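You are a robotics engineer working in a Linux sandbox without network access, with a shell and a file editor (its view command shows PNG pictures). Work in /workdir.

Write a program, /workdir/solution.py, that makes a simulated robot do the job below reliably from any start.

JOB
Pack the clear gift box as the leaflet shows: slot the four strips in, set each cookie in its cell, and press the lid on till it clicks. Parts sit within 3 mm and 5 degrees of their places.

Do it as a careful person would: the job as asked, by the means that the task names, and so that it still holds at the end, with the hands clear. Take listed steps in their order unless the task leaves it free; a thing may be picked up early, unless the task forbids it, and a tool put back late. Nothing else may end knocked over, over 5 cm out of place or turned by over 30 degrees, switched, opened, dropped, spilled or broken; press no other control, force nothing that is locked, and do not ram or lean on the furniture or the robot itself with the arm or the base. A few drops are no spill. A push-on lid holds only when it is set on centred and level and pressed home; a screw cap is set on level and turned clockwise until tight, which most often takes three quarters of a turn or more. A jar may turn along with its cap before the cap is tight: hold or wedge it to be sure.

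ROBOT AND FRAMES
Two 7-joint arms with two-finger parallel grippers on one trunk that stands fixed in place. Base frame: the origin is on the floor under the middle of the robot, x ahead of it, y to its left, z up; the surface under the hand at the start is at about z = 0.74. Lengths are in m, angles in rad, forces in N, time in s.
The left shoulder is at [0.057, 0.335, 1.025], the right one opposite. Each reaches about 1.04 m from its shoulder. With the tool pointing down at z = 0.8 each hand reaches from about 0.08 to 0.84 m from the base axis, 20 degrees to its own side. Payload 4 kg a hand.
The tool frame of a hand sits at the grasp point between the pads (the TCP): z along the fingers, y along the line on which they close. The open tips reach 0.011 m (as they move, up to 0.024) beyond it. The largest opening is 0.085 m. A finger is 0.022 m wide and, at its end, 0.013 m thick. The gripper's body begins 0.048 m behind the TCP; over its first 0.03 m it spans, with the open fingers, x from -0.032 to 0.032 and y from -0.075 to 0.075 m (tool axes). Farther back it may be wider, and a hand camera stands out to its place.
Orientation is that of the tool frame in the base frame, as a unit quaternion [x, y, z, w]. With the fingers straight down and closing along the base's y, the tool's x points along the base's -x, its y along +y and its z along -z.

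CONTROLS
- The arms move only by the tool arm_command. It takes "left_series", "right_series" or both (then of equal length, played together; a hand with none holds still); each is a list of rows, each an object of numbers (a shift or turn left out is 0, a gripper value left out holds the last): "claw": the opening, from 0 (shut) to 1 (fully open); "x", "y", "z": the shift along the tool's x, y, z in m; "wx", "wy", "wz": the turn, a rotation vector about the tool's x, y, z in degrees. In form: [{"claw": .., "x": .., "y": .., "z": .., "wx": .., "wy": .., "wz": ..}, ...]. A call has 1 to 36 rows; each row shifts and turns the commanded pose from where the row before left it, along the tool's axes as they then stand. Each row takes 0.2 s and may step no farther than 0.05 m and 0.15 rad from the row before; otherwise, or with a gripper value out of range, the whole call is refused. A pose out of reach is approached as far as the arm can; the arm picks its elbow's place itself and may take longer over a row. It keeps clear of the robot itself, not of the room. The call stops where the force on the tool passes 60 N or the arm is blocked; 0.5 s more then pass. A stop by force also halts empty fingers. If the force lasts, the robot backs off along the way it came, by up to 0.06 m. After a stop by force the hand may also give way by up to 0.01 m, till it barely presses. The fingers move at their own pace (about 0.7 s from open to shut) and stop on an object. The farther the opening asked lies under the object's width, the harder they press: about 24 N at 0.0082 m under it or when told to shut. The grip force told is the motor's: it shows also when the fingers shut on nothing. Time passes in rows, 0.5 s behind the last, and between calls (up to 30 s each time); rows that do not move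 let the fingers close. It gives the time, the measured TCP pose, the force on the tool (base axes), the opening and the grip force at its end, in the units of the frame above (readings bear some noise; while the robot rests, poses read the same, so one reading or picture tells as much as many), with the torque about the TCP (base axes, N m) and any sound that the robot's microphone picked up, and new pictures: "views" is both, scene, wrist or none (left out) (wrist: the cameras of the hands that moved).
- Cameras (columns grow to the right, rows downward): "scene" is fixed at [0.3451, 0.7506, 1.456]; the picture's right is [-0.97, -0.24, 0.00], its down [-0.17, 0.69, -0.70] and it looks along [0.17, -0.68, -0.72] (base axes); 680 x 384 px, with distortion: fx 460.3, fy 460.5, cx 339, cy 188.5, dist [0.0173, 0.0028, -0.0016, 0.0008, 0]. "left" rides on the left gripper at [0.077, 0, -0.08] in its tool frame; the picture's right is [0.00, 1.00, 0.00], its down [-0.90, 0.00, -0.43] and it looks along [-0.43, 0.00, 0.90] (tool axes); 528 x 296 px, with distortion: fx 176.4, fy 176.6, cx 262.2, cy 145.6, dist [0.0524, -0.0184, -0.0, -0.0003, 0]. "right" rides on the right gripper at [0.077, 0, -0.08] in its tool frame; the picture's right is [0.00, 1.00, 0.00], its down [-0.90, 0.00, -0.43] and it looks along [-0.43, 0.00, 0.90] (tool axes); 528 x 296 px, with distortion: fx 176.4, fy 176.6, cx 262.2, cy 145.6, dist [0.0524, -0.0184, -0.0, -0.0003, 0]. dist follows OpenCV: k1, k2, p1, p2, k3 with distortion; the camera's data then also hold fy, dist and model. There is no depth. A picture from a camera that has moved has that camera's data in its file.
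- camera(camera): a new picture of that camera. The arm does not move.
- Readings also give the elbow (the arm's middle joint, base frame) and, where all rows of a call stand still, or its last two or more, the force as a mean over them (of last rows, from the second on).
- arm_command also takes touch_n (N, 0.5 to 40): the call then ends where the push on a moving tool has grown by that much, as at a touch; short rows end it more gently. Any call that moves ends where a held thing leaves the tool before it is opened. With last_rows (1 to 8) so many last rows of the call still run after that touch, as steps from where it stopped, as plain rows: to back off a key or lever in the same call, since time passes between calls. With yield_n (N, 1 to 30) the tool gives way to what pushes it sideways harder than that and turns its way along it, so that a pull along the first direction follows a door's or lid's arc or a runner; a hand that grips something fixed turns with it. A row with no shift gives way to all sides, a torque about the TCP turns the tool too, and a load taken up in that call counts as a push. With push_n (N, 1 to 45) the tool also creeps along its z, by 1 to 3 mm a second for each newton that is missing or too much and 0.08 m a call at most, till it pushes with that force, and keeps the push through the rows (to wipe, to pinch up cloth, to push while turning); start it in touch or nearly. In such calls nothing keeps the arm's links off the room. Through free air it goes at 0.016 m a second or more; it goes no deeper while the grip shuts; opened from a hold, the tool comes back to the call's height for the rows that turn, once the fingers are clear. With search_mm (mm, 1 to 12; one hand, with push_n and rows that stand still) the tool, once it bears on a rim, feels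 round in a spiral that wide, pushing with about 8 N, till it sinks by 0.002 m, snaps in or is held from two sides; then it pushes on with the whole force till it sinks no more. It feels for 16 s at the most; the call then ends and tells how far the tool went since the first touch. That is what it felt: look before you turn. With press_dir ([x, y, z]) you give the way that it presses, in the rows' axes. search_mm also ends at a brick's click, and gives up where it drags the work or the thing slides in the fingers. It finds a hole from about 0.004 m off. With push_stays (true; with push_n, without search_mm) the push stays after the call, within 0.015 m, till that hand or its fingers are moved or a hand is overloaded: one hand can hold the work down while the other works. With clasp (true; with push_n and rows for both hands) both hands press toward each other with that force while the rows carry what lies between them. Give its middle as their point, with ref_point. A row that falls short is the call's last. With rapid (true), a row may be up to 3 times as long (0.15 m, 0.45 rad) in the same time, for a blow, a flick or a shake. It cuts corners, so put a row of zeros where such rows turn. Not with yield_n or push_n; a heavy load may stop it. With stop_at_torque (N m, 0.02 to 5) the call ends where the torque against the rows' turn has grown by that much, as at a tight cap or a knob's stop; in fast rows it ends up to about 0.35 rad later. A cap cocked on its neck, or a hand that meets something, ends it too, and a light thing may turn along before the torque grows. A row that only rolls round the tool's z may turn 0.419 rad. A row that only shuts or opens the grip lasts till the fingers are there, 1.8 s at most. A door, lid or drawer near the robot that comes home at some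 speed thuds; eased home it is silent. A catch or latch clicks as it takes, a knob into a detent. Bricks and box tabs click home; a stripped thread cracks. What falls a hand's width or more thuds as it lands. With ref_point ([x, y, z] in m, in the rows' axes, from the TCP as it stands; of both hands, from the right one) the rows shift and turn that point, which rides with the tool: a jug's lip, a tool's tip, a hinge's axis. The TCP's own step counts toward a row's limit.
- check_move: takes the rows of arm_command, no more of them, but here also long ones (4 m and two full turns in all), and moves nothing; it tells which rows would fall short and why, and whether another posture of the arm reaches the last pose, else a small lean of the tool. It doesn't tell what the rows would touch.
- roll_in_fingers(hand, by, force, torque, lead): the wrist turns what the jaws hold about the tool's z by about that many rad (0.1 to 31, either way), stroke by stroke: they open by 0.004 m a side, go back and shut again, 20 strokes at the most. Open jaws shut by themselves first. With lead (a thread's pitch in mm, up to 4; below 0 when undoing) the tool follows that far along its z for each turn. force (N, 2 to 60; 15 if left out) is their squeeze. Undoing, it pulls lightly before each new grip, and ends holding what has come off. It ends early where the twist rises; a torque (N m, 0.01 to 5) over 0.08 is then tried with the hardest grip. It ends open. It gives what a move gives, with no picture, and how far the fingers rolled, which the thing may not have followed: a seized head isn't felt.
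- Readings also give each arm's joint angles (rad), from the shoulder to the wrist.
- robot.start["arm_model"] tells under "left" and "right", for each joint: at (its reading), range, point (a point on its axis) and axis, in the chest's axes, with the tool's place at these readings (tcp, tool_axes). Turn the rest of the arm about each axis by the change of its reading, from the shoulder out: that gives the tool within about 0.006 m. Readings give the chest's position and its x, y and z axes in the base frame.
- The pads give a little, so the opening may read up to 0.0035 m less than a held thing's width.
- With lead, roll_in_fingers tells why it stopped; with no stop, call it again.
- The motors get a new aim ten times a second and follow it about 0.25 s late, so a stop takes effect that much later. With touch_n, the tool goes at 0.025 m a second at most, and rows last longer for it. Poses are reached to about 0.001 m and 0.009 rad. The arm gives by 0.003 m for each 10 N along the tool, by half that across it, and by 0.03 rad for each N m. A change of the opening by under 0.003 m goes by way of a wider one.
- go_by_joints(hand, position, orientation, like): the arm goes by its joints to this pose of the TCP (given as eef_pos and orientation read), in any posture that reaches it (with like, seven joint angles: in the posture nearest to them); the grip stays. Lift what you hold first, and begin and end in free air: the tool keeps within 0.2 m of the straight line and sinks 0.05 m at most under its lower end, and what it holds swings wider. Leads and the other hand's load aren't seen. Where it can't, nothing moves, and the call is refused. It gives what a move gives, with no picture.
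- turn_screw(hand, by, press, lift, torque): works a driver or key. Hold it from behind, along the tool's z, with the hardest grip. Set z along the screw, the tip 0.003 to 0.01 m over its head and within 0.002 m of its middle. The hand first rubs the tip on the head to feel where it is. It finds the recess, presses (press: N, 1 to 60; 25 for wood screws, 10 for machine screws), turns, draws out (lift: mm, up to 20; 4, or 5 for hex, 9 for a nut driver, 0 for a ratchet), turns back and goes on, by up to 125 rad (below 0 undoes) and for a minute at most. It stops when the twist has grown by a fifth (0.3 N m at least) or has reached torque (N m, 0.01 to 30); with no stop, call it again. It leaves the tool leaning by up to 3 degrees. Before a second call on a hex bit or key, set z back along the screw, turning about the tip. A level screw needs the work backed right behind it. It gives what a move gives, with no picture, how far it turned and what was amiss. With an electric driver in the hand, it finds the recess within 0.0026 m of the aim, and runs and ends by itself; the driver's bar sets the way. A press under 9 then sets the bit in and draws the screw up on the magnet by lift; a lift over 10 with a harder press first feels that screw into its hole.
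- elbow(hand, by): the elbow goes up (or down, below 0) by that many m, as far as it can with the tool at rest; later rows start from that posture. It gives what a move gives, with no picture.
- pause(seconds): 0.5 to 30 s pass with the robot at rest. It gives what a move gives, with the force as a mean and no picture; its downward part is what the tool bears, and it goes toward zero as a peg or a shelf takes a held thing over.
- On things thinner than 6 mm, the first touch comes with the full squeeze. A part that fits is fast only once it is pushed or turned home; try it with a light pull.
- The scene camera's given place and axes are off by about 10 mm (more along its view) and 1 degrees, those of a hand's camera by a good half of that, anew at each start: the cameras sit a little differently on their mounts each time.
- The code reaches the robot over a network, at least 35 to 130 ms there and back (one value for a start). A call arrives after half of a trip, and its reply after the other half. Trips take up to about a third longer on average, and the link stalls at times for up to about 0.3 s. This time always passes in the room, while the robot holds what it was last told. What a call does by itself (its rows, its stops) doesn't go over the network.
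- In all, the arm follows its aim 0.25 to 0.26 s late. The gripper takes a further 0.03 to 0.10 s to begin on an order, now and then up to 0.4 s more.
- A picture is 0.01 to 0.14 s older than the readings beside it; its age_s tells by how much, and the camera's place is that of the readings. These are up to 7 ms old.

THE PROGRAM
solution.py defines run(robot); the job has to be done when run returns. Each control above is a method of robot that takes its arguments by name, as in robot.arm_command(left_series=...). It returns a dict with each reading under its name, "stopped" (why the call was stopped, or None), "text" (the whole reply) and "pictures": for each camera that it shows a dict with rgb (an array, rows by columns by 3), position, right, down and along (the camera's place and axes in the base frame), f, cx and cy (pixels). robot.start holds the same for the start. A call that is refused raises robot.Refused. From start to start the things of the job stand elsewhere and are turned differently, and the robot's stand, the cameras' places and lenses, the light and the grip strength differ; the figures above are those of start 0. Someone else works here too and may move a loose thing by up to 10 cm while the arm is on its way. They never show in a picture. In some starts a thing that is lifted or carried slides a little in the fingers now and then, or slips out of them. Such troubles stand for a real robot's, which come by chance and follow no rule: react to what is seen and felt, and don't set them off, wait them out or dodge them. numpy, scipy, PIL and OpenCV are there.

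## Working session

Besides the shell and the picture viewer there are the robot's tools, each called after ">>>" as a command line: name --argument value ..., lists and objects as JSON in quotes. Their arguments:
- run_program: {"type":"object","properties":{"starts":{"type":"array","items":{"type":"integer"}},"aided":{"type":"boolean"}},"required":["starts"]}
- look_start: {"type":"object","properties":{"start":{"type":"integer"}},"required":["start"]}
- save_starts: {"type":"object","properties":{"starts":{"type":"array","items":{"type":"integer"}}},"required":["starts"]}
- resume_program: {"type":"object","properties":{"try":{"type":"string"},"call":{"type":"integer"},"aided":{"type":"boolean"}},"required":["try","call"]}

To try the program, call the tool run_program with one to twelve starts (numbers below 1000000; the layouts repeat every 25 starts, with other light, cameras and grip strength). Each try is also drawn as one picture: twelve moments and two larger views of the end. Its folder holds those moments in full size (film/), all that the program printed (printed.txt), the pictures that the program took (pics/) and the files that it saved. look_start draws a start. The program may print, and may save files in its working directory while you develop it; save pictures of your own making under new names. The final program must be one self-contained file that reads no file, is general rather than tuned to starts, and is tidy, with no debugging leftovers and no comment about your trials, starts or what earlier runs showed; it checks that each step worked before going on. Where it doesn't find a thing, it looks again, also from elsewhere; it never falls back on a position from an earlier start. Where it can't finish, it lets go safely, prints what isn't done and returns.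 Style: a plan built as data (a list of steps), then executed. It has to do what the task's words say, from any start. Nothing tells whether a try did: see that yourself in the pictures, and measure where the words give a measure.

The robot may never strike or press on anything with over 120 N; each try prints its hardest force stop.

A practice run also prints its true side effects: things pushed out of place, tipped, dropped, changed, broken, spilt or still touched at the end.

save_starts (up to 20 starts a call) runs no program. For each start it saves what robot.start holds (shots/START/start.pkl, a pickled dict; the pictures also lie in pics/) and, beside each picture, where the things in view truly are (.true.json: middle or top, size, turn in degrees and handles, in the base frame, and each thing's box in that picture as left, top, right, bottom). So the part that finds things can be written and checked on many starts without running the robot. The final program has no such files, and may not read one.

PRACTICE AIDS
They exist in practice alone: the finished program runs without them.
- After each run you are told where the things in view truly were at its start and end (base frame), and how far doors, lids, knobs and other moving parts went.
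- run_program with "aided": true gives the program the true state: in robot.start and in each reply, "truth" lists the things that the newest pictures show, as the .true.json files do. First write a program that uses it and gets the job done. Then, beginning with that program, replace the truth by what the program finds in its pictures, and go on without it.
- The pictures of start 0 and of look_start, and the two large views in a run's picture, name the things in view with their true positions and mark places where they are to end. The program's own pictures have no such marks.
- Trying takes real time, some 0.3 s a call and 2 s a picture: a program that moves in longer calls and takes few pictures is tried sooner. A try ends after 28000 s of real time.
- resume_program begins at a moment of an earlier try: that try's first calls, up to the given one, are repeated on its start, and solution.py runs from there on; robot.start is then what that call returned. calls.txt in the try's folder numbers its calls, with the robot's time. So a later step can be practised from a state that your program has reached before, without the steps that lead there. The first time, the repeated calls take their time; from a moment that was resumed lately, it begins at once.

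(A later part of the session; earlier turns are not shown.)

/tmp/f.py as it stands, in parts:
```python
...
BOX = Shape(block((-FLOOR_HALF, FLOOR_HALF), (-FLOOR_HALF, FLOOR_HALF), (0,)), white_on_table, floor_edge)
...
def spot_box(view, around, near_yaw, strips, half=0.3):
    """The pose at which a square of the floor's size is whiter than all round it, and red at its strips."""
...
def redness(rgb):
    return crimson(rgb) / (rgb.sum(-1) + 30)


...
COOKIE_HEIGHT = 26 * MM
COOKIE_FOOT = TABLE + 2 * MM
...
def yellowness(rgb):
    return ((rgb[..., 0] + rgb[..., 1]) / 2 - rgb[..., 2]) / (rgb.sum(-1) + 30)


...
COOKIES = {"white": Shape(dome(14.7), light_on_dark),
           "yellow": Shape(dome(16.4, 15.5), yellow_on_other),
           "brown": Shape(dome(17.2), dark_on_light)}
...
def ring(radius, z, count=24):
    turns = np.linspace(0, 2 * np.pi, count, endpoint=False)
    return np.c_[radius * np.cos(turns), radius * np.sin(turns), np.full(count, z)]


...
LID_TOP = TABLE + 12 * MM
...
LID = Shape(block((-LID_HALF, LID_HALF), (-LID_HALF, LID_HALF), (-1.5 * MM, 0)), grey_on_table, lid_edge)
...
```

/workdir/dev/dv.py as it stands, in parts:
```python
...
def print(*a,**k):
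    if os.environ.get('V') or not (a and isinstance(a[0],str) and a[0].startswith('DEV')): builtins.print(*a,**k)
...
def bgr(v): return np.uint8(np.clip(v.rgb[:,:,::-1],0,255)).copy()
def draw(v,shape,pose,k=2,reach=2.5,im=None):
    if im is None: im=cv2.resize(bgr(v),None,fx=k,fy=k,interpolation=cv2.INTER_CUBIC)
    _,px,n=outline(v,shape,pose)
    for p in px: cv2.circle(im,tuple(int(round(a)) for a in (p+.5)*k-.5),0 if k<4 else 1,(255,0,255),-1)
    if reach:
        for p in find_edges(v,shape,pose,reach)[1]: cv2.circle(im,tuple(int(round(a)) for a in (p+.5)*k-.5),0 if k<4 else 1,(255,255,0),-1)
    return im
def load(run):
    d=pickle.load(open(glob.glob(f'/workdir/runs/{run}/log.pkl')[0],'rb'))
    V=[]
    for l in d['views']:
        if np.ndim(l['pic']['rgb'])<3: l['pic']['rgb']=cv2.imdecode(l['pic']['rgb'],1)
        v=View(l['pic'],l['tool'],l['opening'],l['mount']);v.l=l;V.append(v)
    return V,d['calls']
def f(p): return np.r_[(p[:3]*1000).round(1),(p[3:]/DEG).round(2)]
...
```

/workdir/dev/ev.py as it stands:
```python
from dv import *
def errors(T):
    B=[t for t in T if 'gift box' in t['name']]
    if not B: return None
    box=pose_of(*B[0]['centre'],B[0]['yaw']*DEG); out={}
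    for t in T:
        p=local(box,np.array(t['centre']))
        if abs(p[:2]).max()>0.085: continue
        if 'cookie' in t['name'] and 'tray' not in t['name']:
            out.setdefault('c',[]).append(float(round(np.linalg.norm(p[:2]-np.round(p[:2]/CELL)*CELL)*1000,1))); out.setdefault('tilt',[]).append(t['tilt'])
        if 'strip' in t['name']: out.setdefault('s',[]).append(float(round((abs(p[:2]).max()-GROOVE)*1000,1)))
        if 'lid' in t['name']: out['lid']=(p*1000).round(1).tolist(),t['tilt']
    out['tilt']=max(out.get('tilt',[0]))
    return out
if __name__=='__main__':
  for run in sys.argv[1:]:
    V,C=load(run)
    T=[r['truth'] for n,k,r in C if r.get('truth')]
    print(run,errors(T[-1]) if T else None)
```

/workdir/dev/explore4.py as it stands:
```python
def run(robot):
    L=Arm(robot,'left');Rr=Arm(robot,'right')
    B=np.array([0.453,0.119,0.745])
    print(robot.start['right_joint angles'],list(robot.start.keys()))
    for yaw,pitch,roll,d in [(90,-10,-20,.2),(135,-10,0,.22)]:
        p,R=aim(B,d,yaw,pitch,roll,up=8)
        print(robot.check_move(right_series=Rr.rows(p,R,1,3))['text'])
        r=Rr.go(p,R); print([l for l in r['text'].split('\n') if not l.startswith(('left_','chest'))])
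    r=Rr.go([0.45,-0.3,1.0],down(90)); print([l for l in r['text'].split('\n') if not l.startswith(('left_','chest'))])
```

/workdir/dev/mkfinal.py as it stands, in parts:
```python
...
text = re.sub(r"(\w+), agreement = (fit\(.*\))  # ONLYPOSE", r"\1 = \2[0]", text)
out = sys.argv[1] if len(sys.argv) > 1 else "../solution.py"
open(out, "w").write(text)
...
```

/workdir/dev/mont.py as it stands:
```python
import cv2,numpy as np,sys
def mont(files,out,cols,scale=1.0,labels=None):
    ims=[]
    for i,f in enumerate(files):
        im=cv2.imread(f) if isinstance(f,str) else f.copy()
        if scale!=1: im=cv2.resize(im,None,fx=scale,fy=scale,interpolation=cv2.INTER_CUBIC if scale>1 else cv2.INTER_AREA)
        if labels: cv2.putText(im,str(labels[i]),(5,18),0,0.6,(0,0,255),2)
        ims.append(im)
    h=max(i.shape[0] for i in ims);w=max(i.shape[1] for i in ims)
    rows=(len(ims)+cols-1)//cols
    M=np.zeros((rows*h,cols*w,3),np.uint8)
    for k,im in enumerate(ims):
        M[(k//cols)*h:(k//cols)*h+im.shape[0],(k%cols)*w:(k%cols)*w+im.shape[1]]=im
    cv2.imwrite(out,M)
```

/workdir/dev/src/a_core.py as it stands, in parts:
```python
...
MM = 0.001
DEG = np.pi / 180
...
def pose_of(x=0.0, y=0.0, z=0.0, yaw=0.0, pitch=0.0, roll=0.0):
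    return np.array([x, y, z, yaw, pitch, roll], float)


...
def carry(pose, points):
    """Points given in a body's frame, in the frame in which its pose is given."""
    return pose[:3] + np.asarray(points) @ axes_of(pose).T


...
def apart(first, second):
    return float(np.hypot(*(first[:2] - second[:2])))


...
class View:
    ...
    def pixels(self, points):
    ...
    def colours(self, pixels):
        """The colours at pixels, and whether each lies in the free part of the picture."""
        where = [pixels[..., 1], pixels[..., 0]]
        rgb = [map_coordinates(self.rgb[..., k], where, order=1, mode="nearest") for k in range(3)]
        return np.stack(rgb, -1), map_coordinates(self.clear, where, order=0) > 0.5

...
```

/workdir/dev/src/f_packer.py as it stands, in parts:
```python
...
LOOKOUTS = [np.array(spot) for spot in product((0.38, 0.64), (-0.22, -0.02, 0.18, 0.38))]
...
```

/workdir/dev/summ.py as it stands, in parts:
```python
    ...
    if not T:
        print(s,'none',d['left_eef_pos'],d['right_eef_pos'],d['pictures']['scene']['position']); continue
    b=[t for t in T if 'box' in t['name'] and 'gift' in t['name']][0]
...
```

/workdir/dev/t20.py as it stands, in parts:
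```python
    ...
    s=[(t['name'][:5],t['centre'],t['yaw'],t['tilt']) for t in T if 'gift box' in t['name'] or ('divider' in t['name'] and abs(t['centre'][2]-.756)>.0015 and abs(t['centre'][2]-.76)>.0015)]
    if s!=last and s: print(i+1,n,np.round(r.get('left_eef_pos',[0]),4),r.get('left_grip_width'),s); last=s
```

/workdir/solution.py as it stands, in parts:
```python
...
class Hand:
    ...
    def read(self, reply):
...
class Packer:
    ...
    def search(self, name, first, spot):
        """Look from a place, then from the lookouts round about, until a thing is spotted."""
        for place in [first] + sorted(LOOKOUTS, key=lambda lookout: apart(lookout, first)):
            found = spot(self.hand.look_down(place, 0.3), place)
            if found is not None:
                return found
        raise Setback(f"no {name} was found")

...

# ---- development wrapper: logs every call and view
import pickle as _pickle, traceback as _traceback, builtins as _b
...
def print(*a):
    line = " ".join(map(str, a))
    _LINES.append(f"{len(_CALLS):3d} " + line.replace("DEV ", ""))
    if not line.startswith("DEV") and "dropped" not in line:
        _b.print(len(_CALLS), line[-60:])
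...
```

>>> run_program --starts '[107,103,105,114,123,124,113,120]' --aided true

```text
start 107: the program ran to its end; ended at 715 s after 336 calls; force stops 0; side effects: none; picture: runs/041_start107/film.png
truly, at the start (base frame, m): clear gift box middle [0.482, 0.073, 0.758], turned -4.0 degrees; red divider strip middle [0.616, 0.188, 0.76], turned -92.0 degrees; red divider strip middle [0.649, 0.187, 0.76], turned -92.0 degrees; red divider strip middle [0.682, 0.185, 0.76], turned -92.0 degrees; red divider strip middle [0.715, 0.184, 0.76], turned -92.0 degrees; white sugar cookie middle [0.66, -0.305, 0.753], turned -69.0 degrees; yellow pineapple cookie middle [0.395, -0.257, 0.753], turned 90.0 degrees; yellow pineapple cookie middle [0.61, -0.023, 0.753], turned 151.0 degrees; yellow pineapple cookie middle [0.416, -0.111, 0.757], turned 172.0 degrees; yellow pineapple cookie middle [0.707, -0.045, 0.753], turned -79.0 degrees; brown cocoa cookie middle [0.531, -0.296, 0.753], turned 105.0 degrees; brown cocoa cookie middle [0.464, -0.303, 0.753], turned -178.0 degrees; brown cocoa cookie middle [0.498, -0.127, 0.757], turned 121.0 degrees; brown cocoa cookie middle [0.762, -0.023, 0.753], turned 98.0 degrees; clear square lid middle [0.495, 0.29, 0.76], turned -90.0 degrees; long cookie tray middle [0.558, -0.157, 0.744], turned -90.0 degrees
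truly, at the end (base frame, m): clear gift box middle [0.483, 0.073, 0.758], turned -4.0 degrees; red divider strip middle [0.482, 0.046, 0.756], turned -4.0 degrees; brown cocoa cookie middle [0.425, 0.023, 0.757], turned 104.0 degrees; clear square lid middle [0.495, 0.29, 0.76], turned -90.0 degrees; yellow fluted disc middle [0.447, -0.467, 0.761], turned -90.0 degrees; cocoa dough round middle [0.438, 0.514, 0.758], turned -90.0 degrees; yellow fluted disc middle [0.447, -0.381, 0.761], turned -90.0 degrees; green dotted ring middle [0.447, -0.553, 0.765], turned -90.0 degrees; cocoa dough round middle [0.513, 0.514, 0.758], turned -90.0 degrees; yellow fluted disc middle [0.533, -0.467, 0.761], turned -90.0 degrees; small white board middle [0.513, 0.514, 0.743], turned -90.0 degrees; blue grooved ring middle [0.533, -0.381, 0.765], turned -90.0 degrees; wooden peg board middle [0.533, -0.467, 0.751], turned -90.0 degrees; white guide ring middle [0.533, -0.553, 0.761], turned -90.0 degrees; orange ribbed ring middle [0.619, -0.467, 0.765], turned -90.0 degrees; white guide ring middle [0.619, -0.381, 0.761], turned -90.0 degrees
295 press the lid on: the lid is no longer where it was seen
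305 press the lid on: the lid is no longer where it was seen
315 press the lid on: the lid is no longer where it was seen
325 press the lid on: the lid is no longer where it was seen
335 press the lid on: the lid is no longer where it was seen
336 Not done: press the lid on; check the lid

start 103: the program ran to its end; ended at 770 s after 333 calls; force stops 0; side effects: none; picture: runs/041_start103/film.png
truly, at the start (base frame, m): 
truly, at the end (base frame, m): clear gift box middle [0.532, 0.081, 0.758], turned -100.0 degrees; red divider strip middle [0.505, 0.085, 0.756], turned -100.0 degrees; red divider strip middle [0.558, 0.076, 0.756], turned -100.0 degrees; red divider strip middle [0.536, 0.107, 0.756], turned -10.0 degrees; red divider strip middle [0.527, 0.055, 0.756], turned -10.0 degrees; white sugar cookie middle [0.532, 0.08, 0.757], turned 172.0 degrees; yellow pineapple cookie middle [0.541, 0.133, 0.757], turned 14.0 degrees; yellow pineapple cookie middle [0.523, 0.029, 0.757], turned -75.0 degrees; yellow pineapple cookie middle [0.584, 0.072, 0.757], turned -93.0 degrees; yellow pineapple cookie middle [0.479, 0.089, 0.757], turned -95.0 degrees; brown cocoa cookie middle [0.469, 0.038, 0.757], turned 116.0 degrees; brown cocoa cookie middle [0.489, 0.143, 0.757], turned -158.0 degrees; brown cocoa cookie middle [0.574, 0.019, 0.757], turned 85.0 degrees; brown cocoa cookie middle [0.594, 0.124, 0.757], turned 11.0 degrees; clear square lid middle [0.532, 0.081, 0.787], turned -10.0 degrees; green dotted ring middle [0.497, -0.503, 0.765], turned -90.0 degrees
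333 The box is packed and shut.

start 105: the program ran to its end; ended at 612 s after 273 calls; force stops 0; side effects: none; picture: runs/041_start105/film.png
truly, at the start (base frame, m): 
truly, at the end (base frame, m): clear gift box middle [0.355, 0.077, 0.758], turned -92.0 degrees; red divider strip middle [0.328, 0.078, 0.756], turned -92.0 degrees; red divider strip middle [0.381, 0.076, 0.756], turned -92.0 degrees; red divider strip middle [0.356, 0.104, 0.756], turned -2.0 degrees; red divider strip middle [0.354, 0.051, 0.756], turned 178.0 degrees; white sugar cookie middle [0.355, 0.078, 0.757], turned 146.0 degrees; yellow pineapple cookie middle [0.408, 0.075, 0.757], turned 13.0 degrees; yellow pineapple cookie middle [0.357, 0.131, 0.757], turned -9.0 degrees; yellow pineapple cookie middle [0.303, 0.08, 0.757], turned 14.0 degrees; yellow pineapple cookie middle [0.353, 0.024, 0.757], turned 69.0 degrees; brown cocoa cookie middle [0.41, 0.128, 0.757], turned 106.0 degrees; brown cocoa cookie middle [0.304, 0.132, 0.757], turned -153.0 degrees; brown cocoa cookie middle [0.299, 0.026, 0.757], turned 8.0 degrees; brown cocoa cookie middle [0.407, 0.022, 0.757], turned 115.0 degrees; clear square lid middle [0.355, 0.077, 0.787], turned -92.0 degrees; green dotted ring middle [0.347, -0.503, 0.765], turned -90.0 degrees
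273 The box is packed and shut.

start 114: the program ran to its end; ended at 331 s after 149 calls; force stops 0; side effects: none; picture: runs/041_start114/film.png
truly, at the start (base frame, m): 
truly, at the end (base frame, m): 
124 cell (0, 0): the white cookie is no longer where it was seen
130 cell (0, 0): the white cookie is no longer where it was seen
136 cell (0, 0): the white cookie is no longer where it was seen
142 cell (0, 0): the white cookie is no longer where it was seen
148 cell (0, 0): the white cookie is no longer where it was seen
149 (-1, -1); check all cookies; press the lid on; check the lid

start 123: the program ran to its end; ended at 706 s after 314 calls; force stops 0; side effects: none; picture: runs/041_start123/film.png
truly, at the start (base frame, m): 
truly, at the end (base frame, m): 
258 ng left the tool; the commanded pose is now the measured one
314 The box is packed and shut.

start 124: the program ran to its end; ended at 644 s after 283 calls; force stops 0; side effects: none; picture: runs/041_start124/film.png
truly, at the start (base frame, m): 
truly, at the end (base frame, m): clear gift box middle [0.47, 0.068, 0.758], turned -97.0 degrees; red divider strip middle [0.444, 0.071, 0.756], turned -97.0 degrees; red divider strip middle [0.496, 0.064, 0.756], turned -97.0 degrees; red divider strip middle [0.473, 0.094, 0.756], turned 173.0 degrees; red divider strip middle [0.466, 0.042, 0.756], turned 173.0 degrees; white sugar cookie middle [0.469, 0.068, 0.757], turned 134.0 degrees; yellow pineapple cookie middle [0.463, 0.015, 0.757], turned -80.0 degrees; yellow pineapple cookie middle [0.418, 0.074, 0.757], turned -164.0 degrees; yellow pineapple cookie middle [0.476, 0.12, 0.757], turned -161.0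 degrees; yellow pineapple cookie middle [0.522, 0.062, 0.757], turned 93.0 degrees; brown cocoa cookie middle [0.409, 0.023, 0.757], turned 78.0 degrees; brown cocoa cookie middle [0.516, 0.008, 0.757], turned -104.0 degrees; brown cocoa cookie middle [0.423, 0.127, 0.757], turned 90.0 degrees; brown cocoa cookie middle [0.528, 0.113, 0.757], turned -23.0 degrees; clear square lid middle [0.47, 0.068, 0.787], turned -97.0 degrees; yellow fluted disc middle [0.447, -0.467, 0.761], turned -90.0 degrees
283 The box is packed and shut.

start 113: the program ran to its end; ended at 107 s after 53 calls; force stops 0; side effects: none; picture: runs/041_start113/film.png
truly, at the start (base frame, m): clear gift box middle [0.533, 0.197, 0.758], turned -97.0 degrees; red divider strip middle [0.685, 0.312, 0.76], turned -61.0 degrees; red divider strip middle [0.714, 0.328, 0.76], turned -61.0 degrees; red divider strip middle [0.743, 0.344, 0.76], turned -61.0 degrees; red divider strip middle [0.772, 0.36, 0.76], turned -61.0 degrees; white sugar cookie middle [0.68, 0.172, 0.753], turned 41.0 degrees; yellow pineapple cookie middle [0.532, 0.041, 0.757], turned 162.0 degrees; yellow pineapple cookie middle [0.641, -0.155, 0.753], turned 5.0 degrees; yellow pineapple cookie middle [0.522, -0.137, 0.753], turned -165.0 degrees; yellow pineapple cookie middle [0.694, -0.139, 0.753], turned 96.0 degrees; brown cocoa cookie middle [0.453, -0.114, 0.753], turned -118.0 degrees; brown cocoa cookie middle [0.832, -0.093, 0.753], turned 104.0 degrees; brown cocoa cookie middle [0.637, 0.005, 0.757], turned -32.0 degrees; brown cocoa cookie middle [0.742, 0.105, 0.753], turned 3.0 degrees; clear square lid middle [0.512, 0.498, 0.76], turned -83.0 degrees; wooden strip rack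 middle [0.728, 0.336, 0.749], turned -61.0 degrees
truly, at the end (base frame, m): clear gift box middle [0.533, 0.197, 0.758], turned -97.0 degrees; red divider strip middle [0.685, 0.312, 0.76], turned -61.0 degrees; red divider strip middle [0.714, 0.328, 0.76], turned -61.0 degrees; red divider strip middle [0.743, 0.344, 0.76], turned -61.0 degrees; red divider strip middle [0.772, 0.36, 0.76], turned -61.0 degrees; white sugar cookie middle [0.68, 0.172, 0.753], turned 41.0 degrees; yellow pineapple cookie middle [0.532, 0.041, 0.757], turned 162.0 degrees; yellow pineapple cookie middle [0.641, -0.155, 0.753], turned 5.0 degrees; yellow pineapple cookie middle [0.522, -0.137, 0.753], turned -165.0 degrees; yellow pineapple cookie middle [0.694, -0.139, 0.753], turned 96.0 degrees; brown cocoa cookie middle [0.453, -0.114, 0.753], turned -118.0 degrees; brown cocoa cookie middle [0.832, -0.093, 0.753], turned 104.0 degrees; brown cocoa cookie middle [0.637, 0.005, 0.757], turned -32.0 degrees; brown cocoa cookie middle [0.742, 0.105, 0.753], turned 3.0 degrees; clear square lid middle [0.512, 0.498, 0.76], turned -83.0 degrees; green dotted ring middle [0.497, -0.403, 0.765], turned -90.0 degrees
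24 e the right camera on the box: the views of the box disagree
31 easure the right camera on the box: the right arm fell short
38 easure the right camera on the box: the right arm fell short
45 easure the right camera on the box: the right arm fell short
52 easure the right camera on the box: the right arm fell short
53 (-1, -1); check all cookies; press the lid on; check the lid

start 120: the program ran to its end; ended at 625 s after 285 calls; force stops 0; side effects: none; picture: runs/041_start120/film.png
truly, at the start (base frame, m): clear gift box middle [0.426, 0.084, 0.758], turned -112.0 degrees; red divider strip middle [0.588, 0.156, 0.76], turned -83.0 degrees; red divider strip middle [0.621, 0.16, 0.76], turned -83.0 degrees; red divider strip middle [0.654, 0.164, 0.76], turned -83.0 degrees; red divider strip middle [0.687, 0.168, 0.76], turned -83.0 degrees; white sugar cookie middle [0.708, -0.037, 0.753], turned 21.0 degrees; yellow pineapple cookie middle [0.644, 0.035, 0.753], turned 84.0 degrees; yellow pineapple cookie middle [0.586, -0.19, 0.757], turned 76.0 degrees; yellow pineapple cookie middle [0.601, -0.039, 0.753], turned -149.0 degrees; yellow pineapple cookie middle [0.494, -0.282, 0.753], turned 61.0 degrees; brown cocoa cookie middle [0.62, -0.116, 0.757], turned -93.0 degrees; brown cocoa cookie middle [0.386, -0.111, 0.757], turned 47.0 degrees; brown cocoa cookie middle [0.628, -0.257, 0.753], turned -161.0 degrees; brown cocoa cookie middle [0.398, -0.288, 0.753], turned -4.0 degrees; clear square lid middle [0.524, 0.356, 0.76], turned -87.0 degrees; long cookie tray middle [0.508, -0.157, 0.744], turned -90.0 degrees
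truly, at the end (base frame, m): clear gift box middle [0.426, 0.084, 0.758], turned -112.0 degrees; red divider strip middle [0.401, 0.094, 0.756], turned -112.0 degrees; red divider strip middle [0.45, 0.074, 0.756], turned -112.0 degrees; red divider strip middle [0.436, 0.108, 0.756], turned -22.0 degrees; red divider strip middle [0.416, 0.059, 0.756], turned -22.0 degrees; white sugar cookie middle [0.426, 0.084, 0.757], turned 19.0 degrees; yellow pineapple cookie middle [0.476, 0.063, 0.757], turned 128.0 degrees; yellow pineapple cookie middle [0.377, 0.103, 0.757], turned 116.0 degrees; yellow pineapple cookie middle [0.445, 0.134, 0.757], turned 164.0 degrees; yellow pineapple cookie middle [0.407, 0.035, 0.757], turned -6.0 degrees; brown cocoa cookie middle [0.496, 0.114, 0.757], turned -88.0 degrees; brown cocoa cookie middle [0.395, 0.154, 0.757], turned 53.0 degrees; brown cocoa cookie middle [0.456, 0.015, 0.757], turned -136.0 degrees; brown cocoa cookie middle [0.356, 0.054, 0.757], turned 1.0 degrees; clear square lid middle [0.426, 0.084, 0.787], turned -112.0 degrees; yellow fluted disc middle [0.397, -0.467, 0.761], turned -90.0 degrees
128 cell (0, 0): the white cookie is no longer where it was seen
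285 The box is packed and shut.
```

```bash
cd /workdir/runs; echo 107; tail -22 041_start107/dev.txt | sed 's/  */ /g' | cut -c1-120 | head -9; echo 114; sed -n '/done press down the right/,$p' 041_start114/dev.txt | sed 's/  */ /g' | cut -c1-140 | head -14; echo 113; sed 's/  */ /g' 041_start113/dev.txt | cut -c1-150 | head -14; echo 123; grep -B6 -A14 "left the tool" 041_start123/dev.txt | sed 's/  */ /g' | cut -c1-140; echo 120; grep -B4 -A6 "no longer" 041_start120/dev.txt | sed 's/  */ /g' | cut -c1-140; grep -h -E "shut | lid \[" 041_*/dev.txt | sed 's/  */ /g'; cd ../dev; python ev.py 041_start123
```

```text
107
286 landed (0, -1) [-0.9 -0.8] 1.0
286 landed (1, 1) [-0.1 0.5] 1.0
286 landed (-1, 1) [-0.3 0. ] 1.0
286 landed (1, -1) [ 0.3 -0.7] 0.98
286 landed (-1, -1) [-0.9 -0.4] 1.0
286 done check all cookies
289 box [ 0.1 -0.4 0. 1.1] 0.92 0.92 0.92
295 lid [495.1 278.3 752. 89.8 -0. 0. ] [0.2 3.1] 0.26
295 press the lid on: the lid is no longer where it was seen
114
113 done press down the right strip, notches down
116 sightings [ 0.38 -0.02] {'w': [], 'y': [[426, -127]], 'b': [[605, -137], [593, -32]]}
118 sightings [ 0.38 -0.22] {'w': [], 'y': [[427, -127], [435, -283]], 'b': [[606, -136], [593, -32], [587, -266]]}
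120 sightings [ 0.64 -0.22] {'w': [[696, -136]], 'y': [[427, -126], [439, -282], [766, -129]], 'b': [[593, -32], [588, -266], [604, -136], [
122 cookie white right [ 695.5 -137.4] 1.0
124 hover 0 0.029 [ 0.3 -2.7] 0.0
124 set a white cookie in cell (0, 0): the white cookie is no longer where it was seen
128 cookie white right [ 695.5 -137.2] 1.0
130 hover 0 0.029 [ 0.9 -2.6] 0.0
130 set a white cookie in cell (0, 0): the white cookie is no longer where it was seen
134 cookie white right [ 695.6 -137.6] 1.0
136 hover 0 0.029 [ 0.7 -2.4] 0.0
136 set a white cookie in cell (0, 0): the white cookie is no longer where it was seen
140 cookie white right [ 695.6 -137.4] 1.0
113
 6 done bring the arms into posture
 8 spot 0.32 0.55
 10 spot 0.2 0.92
 24 calib right [ 286.5 -182.7 765.7 -307. -0. 0. ] [ 43.4 10.3 28.2 57.9 168.1 -236. ] 0.2
 24 measure the right camera on the box: the views of the box disagree
 27 spot 0.25 0.13
 29 spot 0.24 0.49
 30 short [ -0.1 -71.3 0.7]
 31 short [ 1.3 -69.4 1.7]
 31 measure the right camera on the box: the right arm fell short
 34 spot 0.25 0.14
 36 spot 0.24 0.49
 37 short [ 3.9 -71. -0.4]
 38 short [ 4.8 -68.8 0.2]
123
249 box [0.2 0.2 0. 0.2] 0.96 0.96 0.96
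249 landed (-1, 1) [-0. 0.2] 1.0
249 done centre the cookie in cell (-1, 1)
252 cookie brown right [ 607. -204.] 1.0
254 hover 0 0.004 [-0.7 1.3] 0.85
256 grip brown cookie [ 0.4 0.2 -20.2 67.5 0. -0. ] 0.0353 [1.1 0.4 0. ]
258 set a brown cookie in cell (1, -1): the right arm was stopped: stopped in row 8 (right hand): the held thing left the tool; the commande
261 box [-0.5 0.2 0. 0.8] 0.98 0.98 0.98
263 cookie brown right [ 586.4 -153.4] 0.94
265 cookie brown right [ 586.4 -153.6] 1.0
267 hover 0 0.017 [0.5 1.6] 0.77
269 grip brown cookie [ -0. 0.1 -20.2 97.5 0. 0. ] 0.0348 [0. 0.3 0. ]
272 stands [ 0.2 -0.1 0. ] 0.97
273 drop (1, -1) 57 [ 0.7 -0.3 -0.8 -0.2 0.3 -0.1] False
275 done set a brown cookie in cell (1, -1)
277 box [ 0.2 0.2 0. -2.4] 0.96 0.96 0.96
277 landed (1, -1) [0.7 0.1] 1.0
277 done centre the cookie in cell (1, -1)
279 cookie brown right [576.4 83.2] 1.0
281 hover 0 0.004 [-1.4 0.8] 0.85
283 grip brown cookie [ -0.1 0.2 -20.2 30. 0. 0. ] 0.0348 [-0.3 -0.1 2.2]
120
122 sightings [ 0.64 -0.22] {'w': [], 'y': [[597, -38], [495, -280], [585, -189]], 'b': [[399, -287], [620, -115], [386, -110], [628, -256]]
124 sightings [ 0.64 -0.02] {'w': [[708, -37]], 'y': [[495, -280], [586, -188], [601, -38], [644, 36]], 'b': [[399, -287], [628, -253], [386
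126 cookie white right [707.9 -36.7] 1.0
128 hover -4 0.004 [ 0.4 -0.7] 0.0
128 set a white cookie in cell (0, 0): the white cookie is no longer where it was seen
132 cookie white right [707.8 -36.5] 1.0
134 hover -4 0.003 [ 0.4 -0.7] 0.91
136 grip white cookie [ 0.7 0.4 -20. 90. 0. -4. ] 0.0352 [0.3 0.9 0.5]
139 stands [0.6 0.8 0.1] 0.87
140 drop (0, 0) 50 [-0.3 -0.1 0.8 -0.1 -0.1 -0.1] False
142 done set a white cookie in cell (0, 0)
321 lid [540.4 336.1 752. 65.8 -0. 0. ] [-0.6 -1.4] 0.76
323 grip lid [ -0.4 -0.2 -29.2 -0. 0. 0. ] 0.0267 [ 0. 0.4 -0.1]
333 shut [ 2.2 -1.1] 0.9
261 lid [379.3 340. 752. 58.3 -0. 0. ] [-1. -1.3] 0.77
263 grip lid [ 0. 0.2 -28.9 -0. 0. -0. ] 0.027 [0. 0.2 0.3]
273 shut [-0.3 0.1] 1.0
295 lid [495.1 278.3 752. 89.8 -0. 0. ] [0.2 3.1] 0.26
305 lid [495.2 279.4 752. 89.8 -0. 0. ] [-0.1 6.7] 0.29
315 lid [495.3 278.2 752. 89.8 -0. 0. ] [0.3 3.1] 0.25
325 lid [495.2 278.7 752. 89.9 -0. 0. ] [0.1 6.1] 0.26
335 lid [495.3 279. 752. 89.8 -0. 0. ] [0.2 5.7] 0.24
273 lid [523.8 355.7 752. 92.4 -0. 0. ] [ 0.2 -2. ] 0.73
275 grip lid [ 0.1 0.1 -28.8 0. 0. 0. ] 0.0266 [ 0.6 -1.4 1.8]
285 shut [ 0.3 -1.2] 1.0
302 lid [406.9 363.4 752. 93.6 -0. 0. ] [-0.1 -1.7] 0.75
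304 grip lid [ -0.1 0.5 -29.3 0. -0. 0. ] 0.0267 [ 0.6 -0.2 -0.6]
314 shut [-0.1 -0.5] 1.0
271 lid [488. 285.2 752. 74.6 -0. 0. ] [-0.7 -1.5] 0.77
273 grip lid [ 0.1 0.4 -29. 0. 0. -0. ] 0.0268 [ 0.1 -0.5 0.5]
283 shut [ 0.6 -1.4] 1.0
041_start123 {'s': [0.4, -0.5, -0.6, 0.4], 'c': [1.0, 0.8, 0.3, 0.3, 0.8, 1.4, 0.4, 0.4, 1.1], 'tilt': 0, 'lid': ([0.0, 0.0, 29.0], 0)}
```

```bash
cd /workdir/dev; python - <<'EOF'
from dv import *
ims=[]
V,Cs=load('041_start113')
for n in (8,10,29):
    v=[v for v in V if v.l['n']==n][0]; im=bgr(v)
    if n==10:
        b=spot_box(v,LOOKOUTS[0],0,[]); print(v.eye,b)
        for lo in LOOKOUTS:
            if apart(lo,v.eye)<0.05: b=spot_box(v,lo,0,[]); print(lo,f(b) if b is not None else None)
        if b is not None: im=draw(v,BOX,b,k=1)
    ims.append(im)
for i in range(26,40):
    n,k,r=Cs[i]
    if n!='camera': print(i+1,n,len(k.get('right_series',[])),np.round(r['right_eef_pos'],3),np.round(r['right_joint angles'],2),np.round(r['left_eef_pos'],2),r['text'][:150].replace('\n',' ') if i in(29,) else '')
V,Cs=load('041_start107')
for v in [v for v in V if v.l['n'] in (293,295)]:
    L=[t for t in v.l['truth'] if 'square lid' in t['name']][0]
    lid=pose_of(*L['centre'][:2],LID_TOP,90*DEG); ims.append(draw(v,LID,lid,k=1,reach=8))
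V,Cs=load('041_start114')
v=[v for v in V if v.l['n']==124][0]; c=pose_of(0.6955,-0.1374,COOKIE_FOOT); ims.append(draw(v,COOKIES['white'],c,k=1))
flank,free=v.colours(v.pixels(carry(c,ring(10*MM,22*MM)))); top=v.colours(v.pixels(carry(c,np.vstack([ring(r*MM,COOKIE_HEIGHT) for r in (0.5,2,3.5)]))))[0]
fl,light=np.median(flank,0),np.median(v.rgb[...,1]); print(free.mean(),yellowness(fl),redness(fl),fl[1]/light,(top[:,1]/(fl[1]+1)).min())
V,Cs=load('041_start120')
v=[v for v in V if v.l['n']==128][0]; c=pose_of(0.7079,-0.0367,COOKIE_FOOT)
flank,free=v.colours(v.pixels(carry(c,ring(10*MM,22*MM)))); top=v.colours(v.pixels(carry(c,np.vstack([ring(r*MM,COOKIE_HEIGHT) for r in (0.5,2,3.5)]))))[0]
fl,light=np.median(flank,0),np.median(v.rgb[...,1]); print(free.mean(),yellowness(fl),redness(fl),fl[1]/light,(top[:,1]/(fl[1]+1)).min())
cv2.imwrite('o1.png',np.vstack([np.hstack(ims[i:i+2]) for i in (0,2,4)]))
EOF
```

```text
[ 0.3799 -0.0202  1.0402] [ 0.28   -0.174   0.744  -0.0143 -0.      0.    ]
[ 0.38 -0.02] [ 280.   -174.    744.     -0.82   -0.      0.  ]
28 arm_command 9 [ 0.323 -0.195  0.948] [ 2.41 -0.06  1.79  2.22  0.28  0.84 -1.21] [0.36 0.52 1.  ] 
30 arm_command 11 [ 0.323 -0.066  0.948] [ 3.06 -0.66  1.66  1.97  0.87  1.3  -2.15] [0.36 0.52 1.  ] time: 71.8 left_eef_pos: [0.3605, 0.5207, 0.9994] left_orientation: [-0.705, 0.709, -0.003, -0.001] left_wrist_force: [0.6, 1.0, -0.3] left_wrist_torq
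31 arm_command 8 [ 0.325 -0.064  0.95 ] [ 3.06 -0.65  1.66  1.97  0.87  1.29 -2.15] [0.36 0.52 1.  ] 
32 arm_command 1 [ 0.324 -0.064  0.949] [ 3.06 -0.66  1.66  1.97  0.87  1.29 -2.15] [0.36 0.52 1.  ] 
33 arm_command 10 [ 0.224 -0.148  0.947] [ 2.75 -0.52  1.25  2.3   0.7   1.2  -2.3 ] [0.36 0.52 1.  ] 
35 arm_command 9 [ 0.324 -0.194  0.947] [ 2.55 -0.7   1.31  2.22  0.88  1.32 -2.06] [0.36 0.52 1.  ] 
37 arm_command 11 [ 0.327 -0.066  0.947] [ 3.06 -0.73  1.6   1.97  0.92  1.36 -2.21] [0.36 0.52 1.  ] 
38 arm_command 8 [ 0.328 -0.063  0.948] [ 3.06 -0.72  1.6   1.97  0.93  1.35 -2.21] [0.36 0.52 1.  ] 
39 arm_command 1 [ 0.328 -0.064  0.948] [ 3.06 -0.72  1.6   1.97  0.93  1.35 -2.21] [0.36 0.52 1.  ] 
40 arm_command 10 [ 0.222 -0.15   0.949] [ 2.79 -0.57  1.22  2.29  0.73  1.26 -2.39] [0.36 0.52 1.  ] 
1.0 0.08163895 -0.02239516 1.0527718 0.8601399
1.0 0.037205536 -0.013138589 1.0405539 0.8484943
```

View /workdir/dev/o1.png

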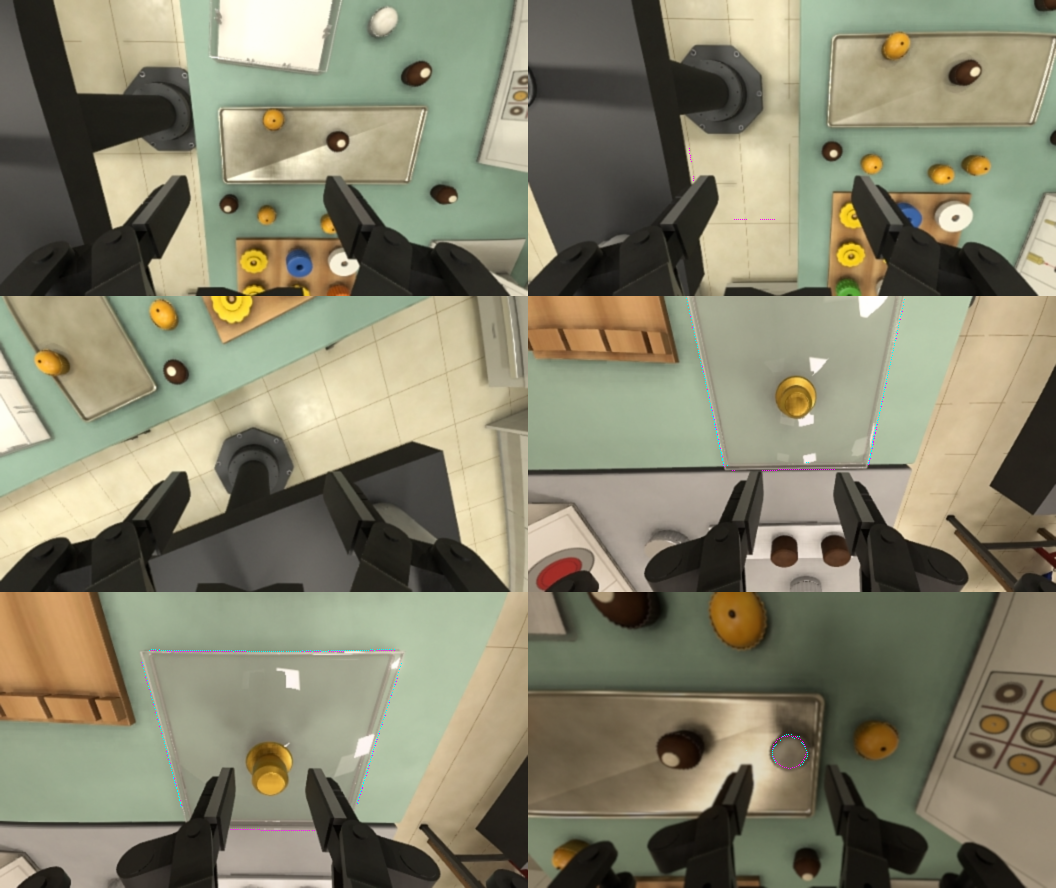

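```bash
cd /workdir/dev; python - <<'EOF'
import glob,re,os
n=0;seen=set()
for d in sorted(glob.glob('../runs/0[1-4]*')):
    if not os.path.exists(d+'/dev.txt'): continue
    s=open(d+'/solution.py').read()
    if 'dropped' in s.split('development wrapper')[-1].replace('"dropped" not in line',''): continue
    L=open(d+'/dev.txt').read().split('\n')
    st=d.split('start')[-1]
    g=0;ev=[]
    for l in L:
        if ' grip ' in l: g+=1; what=l.split()[2]
        if 'left the tool' in l: ev.append((g,what,re.search(r'row (\d+)',l).group(1) if 'row' in l else ''))
    if g>=13 and st not in seen:
        seen.add(st); n+=1
        if ev: print(d[8:],ev,end='; ')
print(n)
EOF
grep -h " spot " ../runs/0[234]*/dev.txt | awk '{printf "%.2f %.1f\n", int($3*20)/20, $4}' | sort | uniq -c | awk '{printf "%s:%s/%s  ", $1,$2,$3}'
```

```text
5:0.15/0.1  7:0.15/0.2  1:0.15/0.3  2:0.15/1.0  8:0.20/0.1  9:0.20/0.2  3:0.20/0.3  2:0.20/0.4  8:0.20/0.5  3:0.20/0.6  1:0.20/0.9  9:0.25/0.1  9:0.25/0.3  2:0.25/0.4  4:0.30/0.1  1:0.30/0.2  3:0.30/0.3  1:0.30/0.4  1:0.30/0.5  1:0.30/0.6  2:0.30/1.0  1:0.35/0.5  6:0.35/1.0  3:0.40/0.4  3:0.40/1.0  2:0.45/0.9  17:0.45/1.0  30:0.50/1.0  179:0.55/1.0  1:0.60/0.9  35:0.60/1.0  1:0.65/1.0  Traceback (most recent call last):
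  File "<stdin>", line 12, in <module>
NameError: name 'what' is not defined
```

```bash
cd /workdir/dev; python - <<'EOF'
import glob,re,os
n=0;seen=set()
for d in sorted(glob.glob('../runs/0[1-4]*')):
    if not os.path.exists(d+'/dev.txt'): continue
    s=open(d+'/solution.py').read()
    if 'dropped' in s.split('development wrapper')[-1].replace('"dropped" not in line',''): continue
    L=open(d+'/dev.txt').read().split('\n')
    st=d.split('start')[-1]
    g=0;ev=[];what=''
    for l in L:
        if ' grip ' in l: g+=1; what=l.split()[2]
        if 'left the tool' in l: ev.append((g,what,re.search(r'row (\d+)',l).group(1) if 'row' in l else ''))
    if g>=13 and st not in seen:
        seen.add(st); n+=1
        if ev: print(d[8:],ev,end='; ')
print(n)
EOF
grep -B1 -A2 -E " spot 0.[123][0-9]* (0\.[6-9]|1\.)" ../runs/0[234]*/dev.txt | sed 's/  */ /g; s/..\/runs\///; s/\/dev.txt//' | cut -c1-110 | grep -v "done\|^--" | head -60; python - <<'EOF'
import sys; sys.path.insert(0,'/workdir/dev')
from dv import *
V,Cs=load('041_start123')
for i in range(254,260):
    n,k,r=Cs[i]
    if n!='camera': print(i+1,len(k.get('right_series',[])),r['time'],np.round(r['right_eef_pos'],3),r['right_grip_width'],r.get('heard'))
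EOF
```

```text
033_start67 [(1, 'strip', '7')]; 036_start2009 [(2, 'strip', '3'), (7, 'strip', '8')]; 036_start2010 [(1, 'strip', '10')]; 041_start123 [(12, 'brown', '8')]; 38
026_start73: 8 spot 0.39 1.0
026_start73- 22 calib right [417.8 123.3 743.8 -54.2 -0. 0. ] [-3.2 -1.5 -1.3 -4.4 -4.3 0.6] 0.98
029_start51: 8 spot 0.36 1.0
029_start51- 22 calib right [357.6 -11.1 743.6 5.6 -0. 0. ] [ 0.8 -2.1 7. 2.1 -12.4 9.2] 0.99
029_start66: 8 spot 0.39 1.0
029_start66- 22 calib right [503.5 125.8 743.5 -92.8 -0. 0. ] [ -2.5 4.8 2.6 -1.4 7.8 -16.3] 0.98
030_start51: 8 spot 0.37 1.0
030_start51- 22 calib right [357.5 -11. 743.7 6.4 -0. 0. ] [ 0.8 -2.5 7. 3.4 -12. 10.9] 0.99
031_start73: 8 spot 0.37 1.0
031_start73- 22 calib right [417.7 123.3 743.7 -54.7 -0. 0. ] [-3.4 -1.8 -1.6 -3.1 -5.6 0.5] 0.97
034_start1023: 8 spot 0.32 1.0
034_start1023- 22 calib right [417.6 123.3 743.5 -53.8 -0. 0. ] [-2.9 -1.8 1.8 -2. -5.2 -2. ] 0.98
036_start2001: 8 spot 0.36 1.0
036_start2001- 22 calib right [357.7 -11.1 743.8 7.2 -0. 0. ] [-2.6 7.3 -1.3 -1.7 0.1 -4. ] 0.99
036_start2011: 8 spot 0.18 1.0
036_start2011- 22 calib right [ 502.2 184.5 743.5 -112.9 -0. 0. ] [ -4.1 -3.9 -0.7 -15. 5.2 6.8] 0.97
037_start1073: 8 spot 0.32 0.98
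037_start1073- 22 calib right [417.8 123.2 743.8 -55.9 -0. 0. ] [ 1.9 5.9 -4.8 9.3 -0.3 -4.8] 0.99
039_start2011: 8 spot 0.18 1.0
039_start2011- 22 calib right [ 502.2 184.4 743.5 -110.6 -0. 0. ] [ -4. -4.2 -0.6 -15. 5.5 8.8] 0.97
041_start113- 8 spot 0.32 0.55
041_start113: 10 spot 0.2 0.92
041_start113- 24 calib right [ 286.5 -182.7 765.7 -307. -0. 0. ] [ 43.4 10.3 28.2 57.9 168.1 -236. ] 0.2
041_start113- 24 measure the right camera on the box: the views of the box disagree
255 15 587.6 [ 0.606 -0.203  0.773] 0.0504 None
256 1 588.7 [ 0.607 -0.204  0.773] 0.0353 None
257 10 591.3 [ 0.606 -0.203  0.836] 0.0348 None
258 20 593.4 [ 0.542 -0.075  0.835] 0.0002 None
259 1 594.4 [ 0.542 -0.077  0.835] 0.0099 None
260 11 597.3 [0.445 0.063 0.882] 0.0852 None
```

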